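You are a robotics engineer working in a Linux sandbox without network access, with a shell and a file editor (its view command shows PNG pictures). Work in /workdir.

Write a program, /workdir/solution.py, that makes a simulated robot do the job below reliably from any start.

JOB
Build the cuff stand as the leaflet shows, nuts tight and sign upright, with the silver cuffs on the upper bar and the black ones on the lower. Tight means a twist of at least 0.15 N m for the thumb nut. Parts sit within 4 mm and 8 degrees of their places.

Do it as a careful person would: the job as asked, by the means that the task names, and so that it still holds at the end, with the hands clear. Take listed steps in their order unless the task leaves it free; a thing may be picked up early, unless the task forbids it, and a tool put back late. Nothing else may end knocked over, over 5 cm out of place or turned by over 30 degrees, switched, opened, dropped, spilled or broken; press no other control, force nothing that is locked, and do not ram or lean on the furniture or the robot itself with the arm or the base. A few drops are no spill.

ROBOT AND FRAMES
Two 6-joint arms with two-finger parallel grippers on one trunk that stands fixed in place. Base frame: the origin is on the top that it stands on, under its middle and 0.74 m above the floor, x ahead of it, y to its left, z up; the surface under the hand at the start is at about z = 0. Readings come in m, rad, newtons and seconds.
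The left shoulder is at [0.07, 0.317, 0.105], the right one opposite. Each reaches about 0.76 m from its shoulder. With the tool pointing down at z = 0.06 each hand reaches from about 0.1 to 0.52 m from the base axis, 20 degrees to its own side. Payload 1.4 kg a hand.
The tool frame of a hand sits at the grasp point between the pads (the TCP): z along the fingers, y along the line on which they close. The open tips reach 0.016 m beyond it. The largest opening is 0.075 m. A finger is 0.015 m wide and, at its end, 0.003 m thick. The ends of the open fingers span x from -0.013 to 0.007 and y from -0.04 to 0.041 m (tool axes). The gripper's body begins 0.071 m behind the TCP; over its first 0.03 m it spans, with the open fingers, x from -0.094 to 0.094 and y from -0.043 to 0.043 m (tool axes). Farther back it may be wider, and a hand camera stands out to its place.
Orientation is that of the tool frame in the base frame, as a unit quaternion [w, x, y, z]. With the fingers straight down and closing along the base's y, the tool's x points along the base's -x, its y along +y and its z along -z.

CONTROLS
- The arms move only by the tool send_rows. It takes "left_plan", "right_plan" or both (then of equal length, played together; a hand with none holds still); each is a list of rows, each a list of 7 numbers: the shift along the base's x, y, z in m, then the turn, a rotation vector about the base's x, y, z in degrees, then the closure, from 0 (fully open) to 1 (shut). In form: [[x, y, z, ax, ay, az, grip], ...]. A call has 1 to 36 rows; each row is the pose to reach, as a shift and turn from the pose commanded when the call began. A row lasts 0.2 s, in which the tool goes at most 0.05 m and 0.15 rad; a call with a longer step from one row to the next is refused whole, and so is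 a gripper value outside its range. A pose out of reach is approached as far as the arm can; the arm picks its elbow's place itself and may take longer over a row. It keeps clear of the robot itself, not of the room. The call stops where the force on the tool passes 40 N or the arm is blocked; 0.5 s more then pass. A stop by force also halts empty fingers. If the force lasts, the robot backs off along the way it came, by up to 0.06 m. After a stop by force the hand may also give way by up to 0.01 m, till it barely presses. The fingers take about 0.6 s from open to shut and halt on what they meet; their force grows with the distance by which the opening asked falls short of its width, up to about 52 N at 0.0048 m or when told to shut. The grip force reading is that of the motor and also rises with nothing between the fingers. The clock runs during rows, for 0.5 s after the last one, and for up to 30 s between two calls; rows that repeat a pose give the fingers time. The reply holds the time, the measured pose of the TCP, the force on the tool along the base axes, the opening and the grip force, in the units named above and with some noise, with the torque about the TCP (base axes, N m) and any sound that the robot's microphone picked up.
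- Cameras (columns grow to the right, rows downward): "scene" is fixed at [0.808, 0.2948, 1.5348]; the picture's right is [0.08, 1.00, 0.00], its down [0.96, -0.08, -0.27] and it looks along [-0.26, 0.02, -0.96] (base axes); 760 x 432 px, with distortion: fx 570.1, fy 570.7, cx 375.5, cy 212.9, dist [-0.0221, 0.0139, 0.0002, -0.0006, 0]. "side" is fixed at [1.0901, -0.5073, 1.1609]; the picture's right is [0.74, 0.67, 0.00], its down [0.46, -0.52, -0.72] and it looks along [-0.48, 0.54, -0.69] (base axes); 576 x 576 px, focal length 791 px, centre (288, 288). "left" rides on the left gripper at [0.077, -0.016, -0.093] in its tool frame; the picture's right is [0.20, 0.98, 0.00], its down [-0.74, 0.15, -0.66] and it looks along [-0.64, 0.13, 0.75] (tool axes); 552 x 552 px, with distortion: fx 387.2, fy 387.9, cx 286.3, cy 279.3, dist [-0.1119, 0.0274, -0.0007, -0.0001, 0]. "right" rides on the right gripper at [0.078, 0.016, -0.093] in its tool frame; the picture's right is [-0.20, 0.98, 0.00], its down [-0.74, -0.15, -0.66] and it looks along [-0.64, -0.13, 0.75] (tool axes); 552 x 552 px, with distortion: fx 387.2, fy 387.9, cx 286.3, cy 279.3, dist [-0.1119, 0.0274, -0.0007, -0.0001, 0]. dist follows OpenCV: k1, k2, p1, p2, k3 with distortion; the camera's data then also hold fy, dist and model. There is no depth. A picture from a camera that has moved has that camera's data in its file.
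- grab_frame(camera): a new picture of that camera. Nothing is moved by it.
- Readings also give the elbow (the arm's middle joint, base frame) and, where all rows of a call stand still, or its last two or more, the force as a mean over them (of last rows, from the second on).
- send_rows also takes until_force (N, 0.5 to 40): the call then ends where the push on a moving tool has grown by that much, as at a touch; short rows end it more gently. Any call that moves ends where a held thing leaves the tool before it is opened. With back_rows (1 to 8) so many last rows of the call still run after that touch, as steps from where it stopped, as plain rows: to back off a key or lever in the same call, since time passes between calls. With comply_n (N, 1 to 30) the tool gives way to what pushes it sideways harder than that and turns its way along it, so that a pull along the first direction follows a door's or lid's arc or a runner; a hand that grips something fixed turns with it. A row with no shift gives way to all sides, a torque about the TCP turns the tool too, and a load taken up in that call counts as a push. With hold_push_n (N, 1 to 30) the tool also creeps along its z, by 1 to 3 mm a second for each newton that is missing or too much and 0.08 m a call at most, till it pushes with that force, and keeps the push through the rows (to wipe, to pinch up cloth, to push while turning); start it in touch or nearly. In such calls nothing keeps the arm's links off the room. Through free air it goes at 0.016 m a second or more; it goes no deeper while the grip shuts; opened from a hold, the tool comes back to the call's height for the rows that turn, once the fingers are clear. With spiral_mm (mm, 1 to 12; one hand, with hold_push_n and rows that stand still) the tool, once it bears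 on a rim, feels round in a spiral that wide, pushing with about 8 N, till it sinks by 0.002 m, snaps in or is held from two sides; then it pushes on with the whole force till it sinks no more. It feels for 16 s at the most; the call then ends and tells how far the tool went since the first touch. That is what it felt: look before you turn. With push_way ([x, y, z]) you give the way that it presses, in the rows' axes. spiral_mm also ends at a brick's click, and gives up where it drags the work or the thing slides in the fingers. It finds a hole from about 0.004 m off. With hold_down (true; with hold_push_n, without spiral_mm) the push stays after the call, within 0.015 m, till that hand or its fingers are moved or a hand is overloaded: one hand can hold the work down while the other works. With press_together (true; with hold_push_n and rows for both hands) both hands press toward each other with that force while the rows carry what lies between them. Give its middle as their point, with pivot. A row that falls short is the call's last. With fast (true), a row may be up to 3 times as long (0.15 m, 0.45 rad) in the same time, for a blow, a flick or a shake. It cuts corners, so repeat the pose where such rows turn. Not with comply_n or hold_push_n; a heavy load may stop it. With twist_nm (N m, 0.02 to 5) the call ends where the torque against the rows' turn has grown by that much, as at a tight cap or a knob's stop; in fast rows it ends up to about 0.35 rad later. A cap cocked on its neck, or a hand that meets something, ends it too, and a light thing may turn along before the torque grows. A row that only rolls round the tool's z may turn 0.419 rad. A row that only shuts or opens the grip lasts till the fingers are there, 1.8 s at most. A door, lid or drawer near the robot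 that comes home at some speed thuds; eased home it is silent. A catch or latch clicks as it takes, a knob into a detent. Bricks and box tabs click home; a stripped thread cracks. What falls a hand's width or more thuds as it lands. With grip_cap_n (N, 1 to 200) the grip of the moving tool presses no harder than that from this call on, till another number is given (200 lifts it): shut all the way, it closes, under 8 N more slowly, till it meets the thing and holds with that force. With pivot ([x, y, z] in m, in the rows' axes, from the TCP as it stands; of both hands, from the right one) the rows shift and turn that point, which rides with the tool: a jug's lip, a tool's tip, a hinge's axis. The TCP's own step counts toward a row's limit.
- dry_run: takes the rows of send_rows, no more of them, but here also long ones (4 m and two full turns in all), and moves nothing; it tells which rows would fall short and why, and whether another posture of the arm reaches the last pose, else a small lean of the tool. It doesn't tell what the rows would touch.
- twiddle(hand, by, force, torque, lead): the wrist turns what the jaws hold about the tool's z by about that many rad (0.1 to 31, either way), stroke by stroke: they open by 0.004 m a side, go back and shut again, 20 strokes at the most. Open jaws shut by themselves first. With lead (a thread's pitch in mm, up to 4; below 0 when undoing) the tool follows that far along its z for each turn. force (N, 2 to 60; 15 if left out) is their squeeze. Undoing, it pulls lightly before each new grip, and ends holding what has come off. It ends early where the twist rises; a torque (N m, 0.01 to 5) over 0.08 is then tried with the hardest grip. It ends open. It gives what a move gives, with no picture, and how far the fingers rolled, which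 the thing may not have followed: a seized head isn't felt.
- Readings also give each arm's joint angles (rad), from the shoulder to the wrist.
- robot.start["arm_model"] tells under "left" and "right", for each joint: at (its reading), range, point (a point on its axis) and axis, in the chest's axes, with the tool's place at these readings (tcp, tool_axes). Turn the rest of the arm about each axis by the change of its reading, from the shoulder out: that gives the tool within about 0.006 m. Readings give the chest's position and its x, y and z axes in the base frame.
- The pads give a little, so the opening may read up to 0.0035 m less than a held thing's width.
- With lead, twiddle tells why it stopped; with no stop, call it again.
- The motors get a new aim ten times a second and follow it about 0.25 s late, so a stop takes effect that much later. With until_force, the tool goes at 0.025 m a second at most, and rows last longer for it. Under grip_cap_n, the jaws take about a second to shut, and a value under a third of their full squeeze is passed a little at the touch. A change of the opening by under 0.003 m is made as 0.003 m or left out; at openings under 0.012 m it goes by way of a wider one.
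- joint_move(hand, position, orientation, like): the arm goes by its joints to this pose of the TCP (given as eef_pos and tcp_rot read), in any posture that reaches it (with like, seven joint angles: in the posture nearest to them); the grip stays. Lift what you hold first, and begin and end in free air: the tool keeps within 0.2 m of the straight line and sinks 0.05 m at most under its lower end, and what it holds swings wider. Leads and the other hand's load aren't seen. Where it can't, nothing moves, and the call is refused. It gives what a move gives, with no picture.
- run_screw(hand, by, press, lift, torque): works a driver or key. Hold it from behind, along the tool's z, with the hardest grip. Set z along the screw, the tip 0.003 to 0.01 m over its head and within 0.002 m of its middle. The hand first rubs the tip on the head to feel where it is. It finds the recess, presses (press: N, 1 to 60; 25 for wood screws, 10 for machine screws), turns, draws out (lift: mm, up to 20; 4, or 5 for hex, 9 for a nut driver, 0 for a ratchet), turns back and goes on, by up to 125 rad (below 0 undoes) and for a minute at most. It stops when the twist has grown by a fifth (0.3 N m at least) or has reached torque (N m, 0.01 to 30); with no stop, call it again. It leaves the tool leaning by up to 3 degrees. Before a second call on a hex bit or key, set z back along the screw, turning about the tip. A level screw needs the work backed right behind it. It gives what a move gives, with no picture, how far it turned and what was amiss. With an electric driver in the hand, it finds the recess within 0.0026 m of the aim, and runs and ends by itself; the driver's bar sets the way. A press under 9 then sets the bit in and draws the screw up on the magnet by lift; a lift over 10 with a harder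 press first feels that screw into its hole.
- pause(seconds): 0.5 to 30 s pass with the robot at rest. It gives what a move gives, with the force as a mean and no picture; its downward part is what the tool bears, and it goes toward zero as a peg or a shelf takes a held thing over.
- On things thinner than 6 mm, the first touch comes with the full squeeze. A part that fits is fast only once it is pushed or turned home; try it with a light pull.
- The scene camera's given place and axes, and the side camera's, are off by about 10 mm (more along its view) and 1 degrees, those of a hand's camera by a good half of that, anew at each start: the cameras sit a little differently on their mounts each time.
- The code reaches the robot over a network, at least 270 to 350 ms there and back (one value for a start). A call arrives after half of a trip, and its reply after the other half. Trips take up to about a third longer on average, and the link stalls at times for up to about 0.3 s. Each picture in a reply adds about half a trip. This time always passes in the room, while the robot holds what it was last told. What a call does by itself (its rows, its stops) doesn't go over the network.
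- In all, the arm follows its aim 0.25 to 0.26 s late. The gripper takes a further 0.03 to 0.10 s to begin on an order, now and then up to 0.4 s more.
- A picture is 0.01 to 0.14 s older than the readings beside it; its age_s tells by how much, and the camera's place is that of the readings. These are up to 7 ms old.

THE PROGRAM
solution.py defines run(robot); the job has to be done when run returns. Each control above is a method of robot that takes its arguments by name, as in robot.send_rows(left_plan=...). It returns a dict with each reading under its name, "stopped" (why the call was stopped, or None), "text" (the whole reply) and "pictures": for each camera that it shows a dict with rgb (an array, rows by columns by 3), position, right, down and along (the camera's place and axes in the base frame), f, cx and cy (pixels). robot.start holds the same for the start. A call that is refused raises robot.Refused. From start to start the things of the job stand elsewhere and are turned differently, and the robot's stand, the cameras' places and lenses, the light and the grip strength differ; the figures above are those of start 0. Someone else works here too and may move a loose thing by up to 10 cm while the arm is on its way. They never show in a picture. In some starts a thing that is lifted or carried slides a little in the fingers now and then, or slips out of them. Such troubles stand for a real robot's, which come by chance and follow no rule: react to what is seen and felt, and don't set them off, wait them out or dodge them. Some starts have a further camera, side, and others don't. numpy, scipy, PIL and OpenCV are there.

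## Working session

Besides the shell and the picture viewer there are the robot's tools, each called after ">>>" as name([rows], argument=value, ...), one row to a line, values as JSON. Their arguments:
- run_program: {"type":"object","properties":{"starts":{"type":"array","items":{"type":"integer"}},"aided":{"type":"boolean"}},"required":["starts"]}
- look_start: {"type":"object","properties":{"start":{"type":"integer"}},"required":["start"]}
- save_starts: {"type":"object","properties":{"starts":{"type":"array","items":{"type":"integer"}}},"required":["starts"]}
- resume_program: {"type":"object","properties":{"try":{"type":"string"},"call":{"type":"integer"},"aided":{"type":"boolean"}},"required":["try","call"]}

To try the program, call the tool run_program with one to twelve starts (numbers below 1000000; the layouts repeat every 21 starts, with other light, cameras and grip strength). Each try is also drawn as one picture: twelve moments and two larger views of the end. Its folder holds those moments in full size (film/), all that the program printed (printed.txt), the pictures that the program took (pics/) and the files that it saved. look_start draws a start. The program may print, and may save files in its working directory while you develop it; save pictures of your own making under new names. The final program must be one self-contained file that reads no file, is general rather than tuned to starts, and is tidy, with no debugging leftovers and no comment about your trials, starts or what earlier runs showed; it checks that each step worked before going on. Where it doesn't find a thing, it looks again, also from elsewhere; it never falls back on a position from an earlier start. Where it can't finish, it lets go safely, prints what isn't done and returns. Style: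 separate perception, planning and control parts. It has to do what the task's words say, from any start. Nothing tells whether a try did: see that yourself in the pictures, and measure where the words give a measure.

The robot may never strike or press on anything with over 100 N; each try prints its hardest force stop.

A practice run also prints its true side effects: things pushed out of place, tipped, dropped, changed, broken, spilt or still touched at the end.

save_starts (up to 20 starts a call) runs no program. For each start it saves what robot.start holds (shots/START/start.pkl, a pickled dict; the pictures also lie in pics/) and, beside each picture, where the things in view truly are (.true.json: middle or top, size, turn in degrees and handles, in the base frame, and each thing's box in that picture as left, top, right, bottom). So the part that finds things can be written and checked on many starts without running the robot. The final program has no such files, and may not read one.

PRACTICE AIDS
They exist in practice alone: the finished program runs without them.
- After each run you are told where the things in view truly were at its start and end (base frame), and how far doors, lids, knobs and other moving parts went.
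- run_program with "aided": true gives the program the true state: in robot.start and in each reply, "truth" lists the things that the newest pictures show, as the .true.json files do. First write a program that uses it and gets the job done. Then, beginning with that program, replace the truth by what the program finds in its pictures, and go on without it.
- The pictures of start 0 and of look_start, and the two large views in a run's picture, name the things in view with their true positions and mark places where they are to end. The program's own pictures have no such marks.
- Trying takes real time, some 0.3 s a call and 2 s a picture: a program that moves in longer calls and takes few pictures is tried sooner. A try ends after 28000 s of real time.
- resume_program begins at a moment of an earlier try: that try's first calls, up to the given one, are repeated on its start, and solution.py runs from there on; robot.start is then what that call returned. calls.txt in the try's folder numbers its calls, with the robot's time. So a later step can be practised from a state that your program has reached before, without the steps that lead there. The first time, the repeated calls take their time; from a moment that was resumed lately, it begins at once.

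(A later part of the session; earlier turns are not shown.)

>>> resume_program(try="020_start13", call=188, aided=true)

```text
start 13: the program ran to its end; ended at 1047 s after 182 calls; force stops 0; side effects: cs bar0 is still touched; picture: runs/026_start13/film.png
truly, at the start (base frame, m): stand base middle [0.348, 0.412, 0.022], turned 91.0 degrees; short post middle [0.361, 0.64, 0.019], turned -73.0 degrees; velvet bar middle [0.336, 0.086, 0.032], turned 90.0 degrees; black polish cuff middle [0.524, 0.191, 0.04], turned -94.0 degrees; black polish cuff middle [0.535, 0.094, 0.04], turned -34.0 degrees; tall post middle [0.29, 0.682, 0.019], turned -15.0 degrees; velvet bar middle [0.396, 0.142, 0.032], turned 91.0 degrees; silver cuff middle [0.423, 0.725, 0.04], turned 158.0 degrees; silver cuff middle [0.473, 0.822, 0.04], turned 37.0 degrees; cream sign middle [0.502, 0.483, 0.037], turned 91.0 degrees; thumb nut middle [0.557, 0.272, 0.015], turned 175.0 degrees; thumb nut middle [0.462, 0.282, 0.015], turned 133.0 degrees; boxed cuff middle [0.285, -0.295, 0.034], turned 180.0 degrees; green work board middle [0.408, 0.412, 0.005], turned 91.0 degrees; boxed cuff middle [0.285, -0.39, 0.034], turned 180.0 degrees; sign holder middle [0.502, 0.483, 0.016], turned 91.0 degrees
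truly, at the end (base frame, m): stand base middle [0.352, 0.39, 0.022], turned -25.0 degrees; short post middle [0.341, 0.368, 0.084], turned 66.0 degrees; velvet bar middle [0.34, 0.367, 0.118], turned 152.0 degrees; black polish cuff middle [0.524, 0.191, 0.04], turned -94.0 degrees; black polish cuff middle [0.535, 0.093, 0.04], turned -34.0 degrees; tall post middle [0.374, 0.438, 0.126], turned -24.0 degrees; velvet bar middle [0.374, 0.438, 0.203], turned 156.0 degrees; silver cuff middle [0.423, 0.725, 0.04], turned 158.0 degrees; silver cuff middle [0.473, 0.822, 0.04], turned 37.0 degrees; cream sign middle [0.326, 0.333, 0.048], turned -24.0 degrees; thumb nut middle [0.339, 0.367, 0.147], turned 72.0 degrees; thumb nut middle [0.462, 0.282, 0.015], turned 133.0 degrees; boxed cuff middle [0.285, -0.295, 0.034], turned 180.0 degrees; green work board middle [0.408, 0.412, 0.005], turned 91.0 degrees; boxed cuff middle [0.285, -0.39, 0.034], turned 180.0 degrees; sign holder middle [0.502, 0.483, 0.016], turned 90.0 degrees
 -0.2 -0.  -0.6  0.8 -0.2] F [-0.7, 1.1, 0.3] T [-0.03, -0.04, -0.02] w 0.0348 0.0
     > 18 rows t 1003.3 trail [2.5 0.5 1.8] [ 0.4 -0.4  0.2 -1.2  0.9  2.3] F [-0.3, -1.7, -0.6] T [0.0, 0.01, 0.33] w 0.0228 28.4
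     > 18 rows t 1007.9 trail [2.3 2.2 2. ] [ 0.1 -0.4  0.2 -0.9  1.  -0.4] F [-4.0, 0.8, 1.0] T [0.02, 0.03, -0.03] w 0.0348 0.4
     > 18 rows t 1012.8 trail [4.6 0.6 1.9] [ 0.1 -0.4  0.5 -1.9  0.2  2. ] F [-1.4, -3.5, 1.0] T [0.01, 0.01, 0.37] w 0.0226 27.0
     > 18 rows t 1017.3 trail [2.3 3.7 2.1] [ 0.  -0.2  0.1 -0.8  1.3 -0.3] F [-2.9, 0.6, 1.9] T [-0.04, 0.02, -0.1] w 0.0355 0.0
    PIC 363
      see fingers None share 0.94 n 107 off [-0. -0.  0. -0. -0.  0.] 
      see lower nut True share 0.79 n 72 off [ 0.9 -0.8  1.5  0.3  0.1  0.2] sd [1.2 0.9 0.8 0.6 0.5 3.2]
STROKE 57 [np.True_] [ -2.41  -1.96 109.08]
     > 2 rows t 1019.6 trail [2.7 2.7 1.8] [ 0.2  0.  -0.1 -0.6  1.3  0.1] F [-2.4, 2.5, -0.4] T [0.08, -0.03, -0.02] w 0.0355 0.4
     > 18 rows t 1024.1 trail [2.8 1.3 1.4] [ 0.1 -0.2  0.1 -1.2  0.6  2.3] F [-1.6, -2.7, 0.0] T [0.0, -0.05, 0.41] w 0.0223 27.9
     > 18 rows t 1028.6 trail [1.8 1.7 2. ] [ 0.3 -0.2  0.1 -0.5  1.1  0.1] F [-4.2, 1.3, -1.3] T [0.06, -0.03, -0.07] w 0.0355 0.0
     > 18 rows t 1033.1 trail [3.3 1.2 1.8] [ 0.   0.1 -0.2 -0.8  0.2  1.1] F [-1.9, -2.3, -1.3] T [-0.01, -0.03, 0.16] w 0.0226 31.0
     > 18 rows t 1037.7 trail [2.2 1.4 2.4] [ 0.2 -0.1 -0.2 -0.4  0.8 -0.1] F [-3.4, 2.5, -0.7] T [-0.06, 0.01, -0.06] w 0.0348 0.8
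     > 18 rows t 1042.6 trail [2.1 1.2 1.7] [-0.2 -0.5  0.4 -1.3  0.   1.5] F [-2.7, -2.1, -0.2] T [-0.02, -0.02, 0.26] w 0.0228 32.4
     > 18 rows t 1047.1 trail [2.6 2.4 2.3] [ 0.3  0.  -0.2 -0.5  1.4 -0.2] F [-4.3, 1.8, -0.9] T [0.09, 0.01, -0.05] w 0.0348 0.8
Traceback (most recent call last):
  File "/workdir/dev/x3.py", line 8, in run
    try: steps(job,robot,todo)
         ~~~~~^^^^^^^^^^^^^^^^
  File "/workdir/dev/drv.py", line 56, in steps
    print('==== STEP',name,flush=True); f(); job.done.append(name); save(job,robot,name)
                                        ~^^
  File "/workdir/dev/x3.py", line 7, in <lambda>
    if s.kind is NUT: todo.append((s.name+' tight',lambda s=s:job.screw_down(b[s.name],b[s.seat])))
                                                              ~~~~~~~~~~~~~~^^^^^^^^^^^^^^^^^^^^^
  File "/workdir/src/h_skills.py", line 192, in screw_down
    raise Trouble(f'the {nut.name} does not get tight')
a_geometry.Trouble: the lower nut does not get tight
```

```bash
cd /workdir; grep -v "see \|PIC" runs/026_start13/printed.txt | cut -c1-250 | awk 'NR<45 || !/^     > (1[0-9]|2[0-9]) rows/ || /stop/'
```

```text
resumed /workdir/runs/020_start13/ck_0188.pkl upper bar [ 0.1 -0.7  0. ]
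==== STEP lower nut
direct 1.1328979439898017
     > 19 rows t 379.1 trail [-1.  -1.3  0.1] [ 0.1 -0.1  0.1  0.1 -0.2 -0.2] F [-6.6, 0.8, 0.9] T [-0.08, 0.07, 0.0] w 0.0379 0.0
     > 4 rows t 381.6 trail [-0.7 -0.3  1.1] [ 0.  -0.2  0.   0.2 -0.  -0. ] F [-0.7, -0.5, 2.1] T [0.01, 0.05, 0.02] w 0.0379 0.0
     > 4 rows t 383.4 trail [-0.1 -1.1  1.3] [ 0.1 -0.1 -0.2  0.3  0.   0.1] F [-3.3, -0.1, 1.1] T [-0.02, 0.03, 0.0] w 0.0379 0.2
     > 2 rows t 385.3 trail [ 0.6 -1.   0.9] [ 0.1  0.1 -0.4  0.3 -0.   0. ] F [-0.6, -0.4, 0.6] T [0.02, 0.01, 0.01] w 0.0228 29.3
     > 5 rows t 387.2 trail [ 1.8 -0.6 -2.7] [ 0.1  0.3  0.3 -0.8  0.  -0. ] F [0.3, 0.2, -3.9] T [-0.04, -0.04, -0.03] w 0.0228 29.2
     > 13 rows t 392.0 trail [ 0.9 -3.4  0.3] [ 0.7 -0.2  0.2 -0.2  0.   0.2] F [4.2, -0.4, 3.1] T [0.01, -0.01, -0.03] w 0.0228 29.1
     > 3 rows t 394.6 trail [-0.2 -2.4 -0.2] [ 0.3  0.1 -0.1  0.3 -0.2  0.2] F [3.1, 0.7, 2.4] T [-0.07, 0.02, -0.02] w 0.0228 28.8
     > 2 rows t 395.9 trail [-0.1  0.6 -0.2] [-0.2  0.1 -0.   0.  -0.1  0.1] F [3.4, -1.2, 2.5] T [-0.04, 0.02, 0.0] w 0.0228 29.5
near 0 0 [-0.36 -0.34 -0.16]
     > 4 rows t 398.9 trail [-0.1  0.8  1. ] [-0.3  0.1 -0.4  0.4 -0.2  0.2] F [3.3, 0.1, 4.8] T [-0.05, 0.13, 0.03] w 0.0228 28.8
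entered [-0.49  0.69  0.97]
     > 2 rows t 400.3 trail [0.2 1.7 2.5] [-0.3 -0.1 -0.4  0.2  0.1  0.2] F [2.2, -0.4, 8.3] T [-0.14, 0.17, -0.01] w 0.0228 29.8
home [-0.4   1.74 -0.61]
home [-0.13  1.25 -0.5 ]
     > 2 rows t 402.9 trail [1.2 2.  1. ] [-0.4  0.2 -0.3 -0.1 -0.   0.1] F [-4.0, -0.9, -4.7] T [0.04, -0.05, 0.06] w 0.0228 29.1
     > 15 rows t 406.8 trail [ 0.3  0.8 -0.5] [-0.2  0.   0.1 -0.3  0.   0.7] F [-3.1, -2.4, -1.7] T [-0.02, -0.03, 0.08] w 0.0228 28.9
     > 2 rows t 408.2 trail [1.1 0.7 0.4] [ 0.   0.2 -0.3 -0.1  0.3  0.5] F [-0.7, 0.3, -2.7] T [-0.01, 0.02, 0.05] w 0.0338 0.1
     > 5 rows t 410.1 trail [ 1.2  1.3 -1.2] [ 0.1  0.   0.3 -0.6  0.5  0.4] F [0.9, -0.8, -3.1] T [-0.01, -0.03, 0.07] w 0.0338 0.0
fitted [-1.37 -0.45 -0.2   0.64 -0.91  0.01]
     > 1 rows t 412.4 trail [ 1.1  1.3 -1.1] [ 0.1 -0.   0.3 -0.6  0.7  0.5] F [0.9, -0.3, -2.2] T [0.03, -0.02, 0.08] w 0.0338 0.1
== CHECKPOINT lower nut call 209 t 412.4
==== STEP lower nut tight
     > 18 rows t 417.0 trail [ 0.6 -0.8 -1. ] [ 0.1 -0.2  0.4 -0.5 -0.1 -0.3] F [1.6, 0.5, 1.9] T [-0.07, 0.03, -0.02] w 0.0338 0.0
STROKE 0 [np.True_] [ -0.15   1.15 117.56]
     > 4 rows t 419.8 trail [ 1.3 -0.9  0.3] [ 0.2  0.2 -0.3  0.1 -0.1  0.3] F [2.5, -0.4, 0.5] T [0.0, -0.01, 0.05] w 0.0338 0.1
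     > 18 rows t 424.3 trail [-0.1  0.5 -0.4] [ 0.3  0.2 -0.2  0.1  0.9  0.7] F [-3.0, -2.3, -0.8] T [0.05, 0.06, 0.08] w 0.0221 26.0
     > 18 rows t 428.8 trail [ 1.1 -1.5  0.7] [ 0.2  0.1 -0.4  0.2 -0.3  0.1] F [-4.4, 1.2, -3.2] T [-0.05, -0.01, -0.04] w 0.035 0.0
     > 18 rows t 433.7 trail [-0.8  0.7 -0.5] [ 0.3 -0.2  0.3 -0.3  0.9  0.8] F [-2.9, -1.9, -1.0] T [0.05, 0.03, 0.09] w 0.0221 28.5
     > 18 rows t 438.2 trail [ 0.9 -0.8 -0.4] [ 0.   0.1 -0.  -0.2 -0.2 -0.4] F [-3.4, 0.5, -0.9] T [-0.04, 0.04, -0.01] w 0.035 0.0
     > 18 rows t 445.1 trail [-0.9  1.1 -1.5] [ 0.4 -0.1  0.3 -0.3  1.3  1. ] F [-1.3, -1.6, -0.8] T [0.13, -0.05, 0.07] w 0.0223 29.5
     > 18 rows t 449.6 trail [ 1.5 -2.3 -0.4] [ 0.3  0.2 -0.1 -0.1 -0.3  0.1] F [-4.1, 0.3, -1.7] T [-0.06, 0.02, -0.01] w 0.0353 0.1
STROKE 3 [np.True_] [  0.06   1.08 116.5 ]
     > 2 rows t 452.0 trail [ 1.3 -2.  -0.2] [ 0.3 -0.   0.  -0.3 -0.2 -0. ] F [-3.4, 0.9, -1.8] T [-0.05, 0.01, -0.03] w 0.0353 0.1
     > 18 rows t 457.7 trail [-0.8  1.3 -0.6] [ 0.1 -0.3  0.3 -0.4  0.8  0.6] F [-0.6, -1.2, 1.9] T [0.08, 0.0, 0.1] w 0.0223 28.7
     > 18 rows t 462.2 trail [ 0.7 -1.1 -0.3] [ 0.2  0.1  0.  -0.1 -0.  -0.1] F [-5.2, 1.2, -3.2] T [-0.16, -0.03, -0.04] w 0.0353 0.1
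     > 18 rows t 467.5 trail [-0.8  2.  -1.2] [-0.2  0.1  0.1 -0.1  0.4  0.1] F [-3.7, -2.7, 0.0] T [0.1, -0.06, 0.11] w 0.0223 29.4
     > 18 rows t 472.1 trail [ 1.2 -0.7 -0.6] [ 0.1  0.2 -0.  -0.1  0.   0.1] F [-5.2, 1.1, -3.7] T [-0.08, 0.01, -0.02] w 0.0353 0.0
     > 18 rows t 477.4 trail [-0.3  1.1 -0.9] [ 0.2  0.1 -0.  -0.   0.9  0.6] F [1.5, -0.8, 0.9] T [0.06, -0.01, 0.08] w 0.0226 30.2
     > 18 rows t 481.9 trail [ 1.  -1.5 -0.5] [ 0.4  0.1  0.1 -0.2  0.1  0.2] F [-3.4, 1.3, -3.5] T [-0.07, -0.04, -0.03] w 0.0346 0.0
STROKE 6 [np.True_] [  0.1    0.95 115.54]
     > 2 rows t 484.1 trail [ 1.6 -2.2  0.5] [ 0.5  0.3 -0.3  0.2  0.1  0.4] F [-3.3, 1.5, -3.2] T [-0.05, 0.02, -0.04] w 0.0346 0.1
STROKE 9 [np.True_] [  0.13   0.79 114.69]
     > 2 rows t 514.9 trail [ 0.4 -1.5 -0.1] [ 0.2 -0.  -0.  -0.  -0.2 -0. ] F [3.6, 0.1, 1.8] T [-0.07, 0.02, 0.02] w 0.0348 0.0
STROKE 12 [np.True_] [  0.11   0.65 113.81]
     > 2 rows t 546.1 trail [ 1.8 -0.8 -0.8] [ 0.1  0.1  0.1 -0.5 -0.  -0.4] F [-3.3, 1.5, -3.1] T [-0.06, -0.05, -0.05] w 0.0353 0.0
STROKE 15 [np.True_] [  0.3    0.47 112.87]
     > 2 rows t 579.9 trail [ 0.6 -0.8  0.1] [ 0.1  0.1 -0.2  0.1 -0.1  0.2] F [-2.5, 0.4, -0.7] T [-0.07, -0.03, -0.03] w 0.0353 0.0
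STROKE 18 [np.True_] [  0.26   0.39 112.22]
     > 2 rows t 611.5 trail [ 0.5 -1.2 -0.7] [ 0.1 -0.1  0.2 -0.3 -0.3 -0.2] F [-3.5, 1.0, -1.8] T [-0.07, 0.01, -0.03] w 0.0353 0.0
STROKE 21 [np.True_] [  0.24   0.3  111.62]
     > 2 rows t 644.6 trail [2.3 0.4 0.6] [-0.1  0.3 -0.5 -0.1 -0.1 -0.2] F [-3.3, -0.5, -2.2] T [0.0, -0.06, 0.01] w 0.0348 0.1
STROKE 24 [np.True_] [  0.31   0.25 111.2 ]
     > 2 rows t 677.0 trail [ 0.6 -0.4 -0.3] [ 0.2  0.2 -0.1  0.1  0.2  0. ] F [-4.3, 0.5, -2.0] T [0.01, -0.03, 0.01] w 0.035 0.1
STROKE 27 [np.True_] [ -0.19  -0.31 110.72]
     > 2 rows t 707.5 trail [ 1.5 -0.7  0.4] [ 0.3 -0.1  0.1 -0.4  0.2 -0. ] F [3.0, 0.5, 2.6] T [-0.05, 0.03, -0.05] w 0.0346 0.0
STROKE 30 [np.True_] [ -0.23  -0.08 110.85]
     > 2 rows t 740.5 trail [ 0.4 -0.8  1.1] [ 0.3  0.2 -0.4  0.4  0.2  0.1] F [-4.9, 1.2, -3.3] T [-0.01, -0.04, -0.03] w 0.0355 0.0
STROKE 33 [np.True_] [  0.93   0.63 110.79]
     > 2 rows t 773.2 trail [-0.9  1.5  0.4] [-0.2  0.1 -0.1  0.3  0.3 -0.1] F [-4.4, 0.7, -2.1] T [0.09, 0.04, 0.0] w 0.0358 0.0
STROKE 36 [np.True_] [ -0.08  -0.24 110.21]
     > 2 rows t 804.8 trail [1.5 0.4 1. ] [ 0.1 -0.1  0.  -0.4  0.3 -0.2] F [3.3, 0.1, 2.8] T [0.04, 0.04, -0.04] w 0.0353 0.1
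STROKE 39 [np.True_] [ -0.71  -0.84 109.99]
     > 2 rows t 836.7 trail [2.2 0.7 0.8] [ 0.2  0.4 -0.5  0.   0.5  0. ] F [1.1, 0.8, 1.1] T [0.06, -0.02, -0.01] w 0.0348 0.0
STROKE 42 [np.True_] [ -1.45  -1.52 109.5 ]
     > 2 rows t 866.6 trail [3.  1.4 1.3] [ 0.2  0.1 -0.1 -0.6  0.8 -0.4] F [3.2, -0.2, 4.2] T [0.02, 0.07, -0.05] w 0.0348 0.6
STROKE 45 [np.True_] [ -1.99  -1.88 109.52]
     > 2 rows t 897.0 trail [1.5 0.5 1.2] [ 0.2 -0.  -0.1 -0.2  0.6  0.1] F [3.5, -0.4, 2.4] T [0.01, 0.0, 0.03] w 0.0348 0.1
STROKE 48 [np.True_] [ -2.84  -2.13 109.82]
     > 2 rows t 927.5 trail [3.3 3.7 1. ] [-0.1 -0.3  0.4 -1.3  1.1 -0.2] F [4.1, -1.5, 4.5] T [-0.02, 0.0, 0.0] w 0.035 0.3
STROKE 51 [np.True_] [ -2.47  -2.01 109.41]
     > 2 rows t 958.3 trail [1.6 1.  1.2] [ 0.1  0.2 -0.3 -0.   0.5 -0. ] F [-3.7, 1.8, -0.9] T [0.08, 0.01, -0.03] w 0.0348 0.1
STROKE 54 [np.True_] [ -2.06  -1.75 109.33]
     > 2 rows t 989.4 trail [0.9 0.6 1.1] [ 0.3 -0.  -0.  -0.1  0.7  0.2] F [-1.2, 1.0, -2.0] T [0.01, -0.02, -0.05] w 0.0348 0.1
STROKE 57 [np.True_] [ -2.41  -1.96 109.08]
     > 2 rows t 1019.6 trail [2.7 2.7 1.8] [ 0.2  0.  -0.1 -0.6  1.3  0.1] F [-2.4, 2.5, -0.4] T [0.08, -0.03, -0.02] w 0.0355 0.4
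Traceback (most recent call last):
  File "/workdir/dev/x3.py", line 8, in run
    try: steps(job,robot,todo)
         ~~~~~^^^^^^^^^^^^^^^^
  File "/workdir/dev/drv.py", line 56, in steps
    print('==== STEP',name,flush=True); f(); job.done.append(name); save(job,robot,name)
                                        ~^^
  File "/workdir/dev/x3.py", line 7, in <lambda>
    if s.kind is NUT: todo.append((s.name+' tight',lambda s=s:job.screw_down(b[s.name],b[s.seat])))
                                                              ~~~~~~~~~~~~~~^^^^^^^^^^^^^^^^^^^^^
  File "/workdir/src/h_skills.py", line 192, in screw_down
    raise Trouble(f'the {nut.name} does not get tight')
a_geometry.Trouble: the lower nut does not get tight
```

```bash
cd /workdir; wc -l src/*.py dev/*.py; ls runs | tail -5
```

```text
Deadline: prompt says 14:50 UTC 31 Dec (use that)
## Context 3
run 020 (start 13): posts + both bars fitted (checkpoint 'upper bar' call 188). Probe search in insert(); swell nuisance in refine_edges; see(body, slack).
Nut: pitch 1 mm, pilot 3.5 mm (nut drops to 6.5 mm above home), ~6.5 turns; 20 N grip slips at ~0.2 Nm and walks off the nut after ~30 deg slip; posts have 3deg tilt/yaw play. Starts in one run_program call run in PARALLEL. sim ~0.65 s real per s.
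   213 src/a_geometry.py
   155 src/b_arm.py
   226 src/c_vision.py
   191 src/d_parts.py
    77 src/e2_eyes.py
     1 src/e3_finding.py
   150 src/e_belief.py
   356 src/f_planning.py
   112 src/g_control.py
   203 src/h_skills.py
    67 src/i_job.py
    31 dev/aid.py
    16 dev/cam.py
    41 dev/dims.py
    56 dev/drv.py
    20 dev/feas.py
    42 dev/fit.py
    26 dev/gen_cal.py
    28 dev/kin.py
    79 dev/lib0.py
    16 dev/mont.py
    19 dev/ov.py
    33 dev/p1.py
    21 dev/p2.py
    72 dev/study.py
    28 dev/t1.py
    11 dev/t2.py
    37 dev/t3.py
    46 dev/t4.py
    18 dev/t5.py
    61 dev/t6.py
    25 dev/t7.py
    15 dev/truth.py
    21 dev/views.py
    19 dev/ws.py
    42 dev/x1.py
    45 dev/x2.py
     9 dev/x3.py
    19 dev/x4.py
  2647 total
022_start13
023_start13
024_start13
025_start13
026_start13
```

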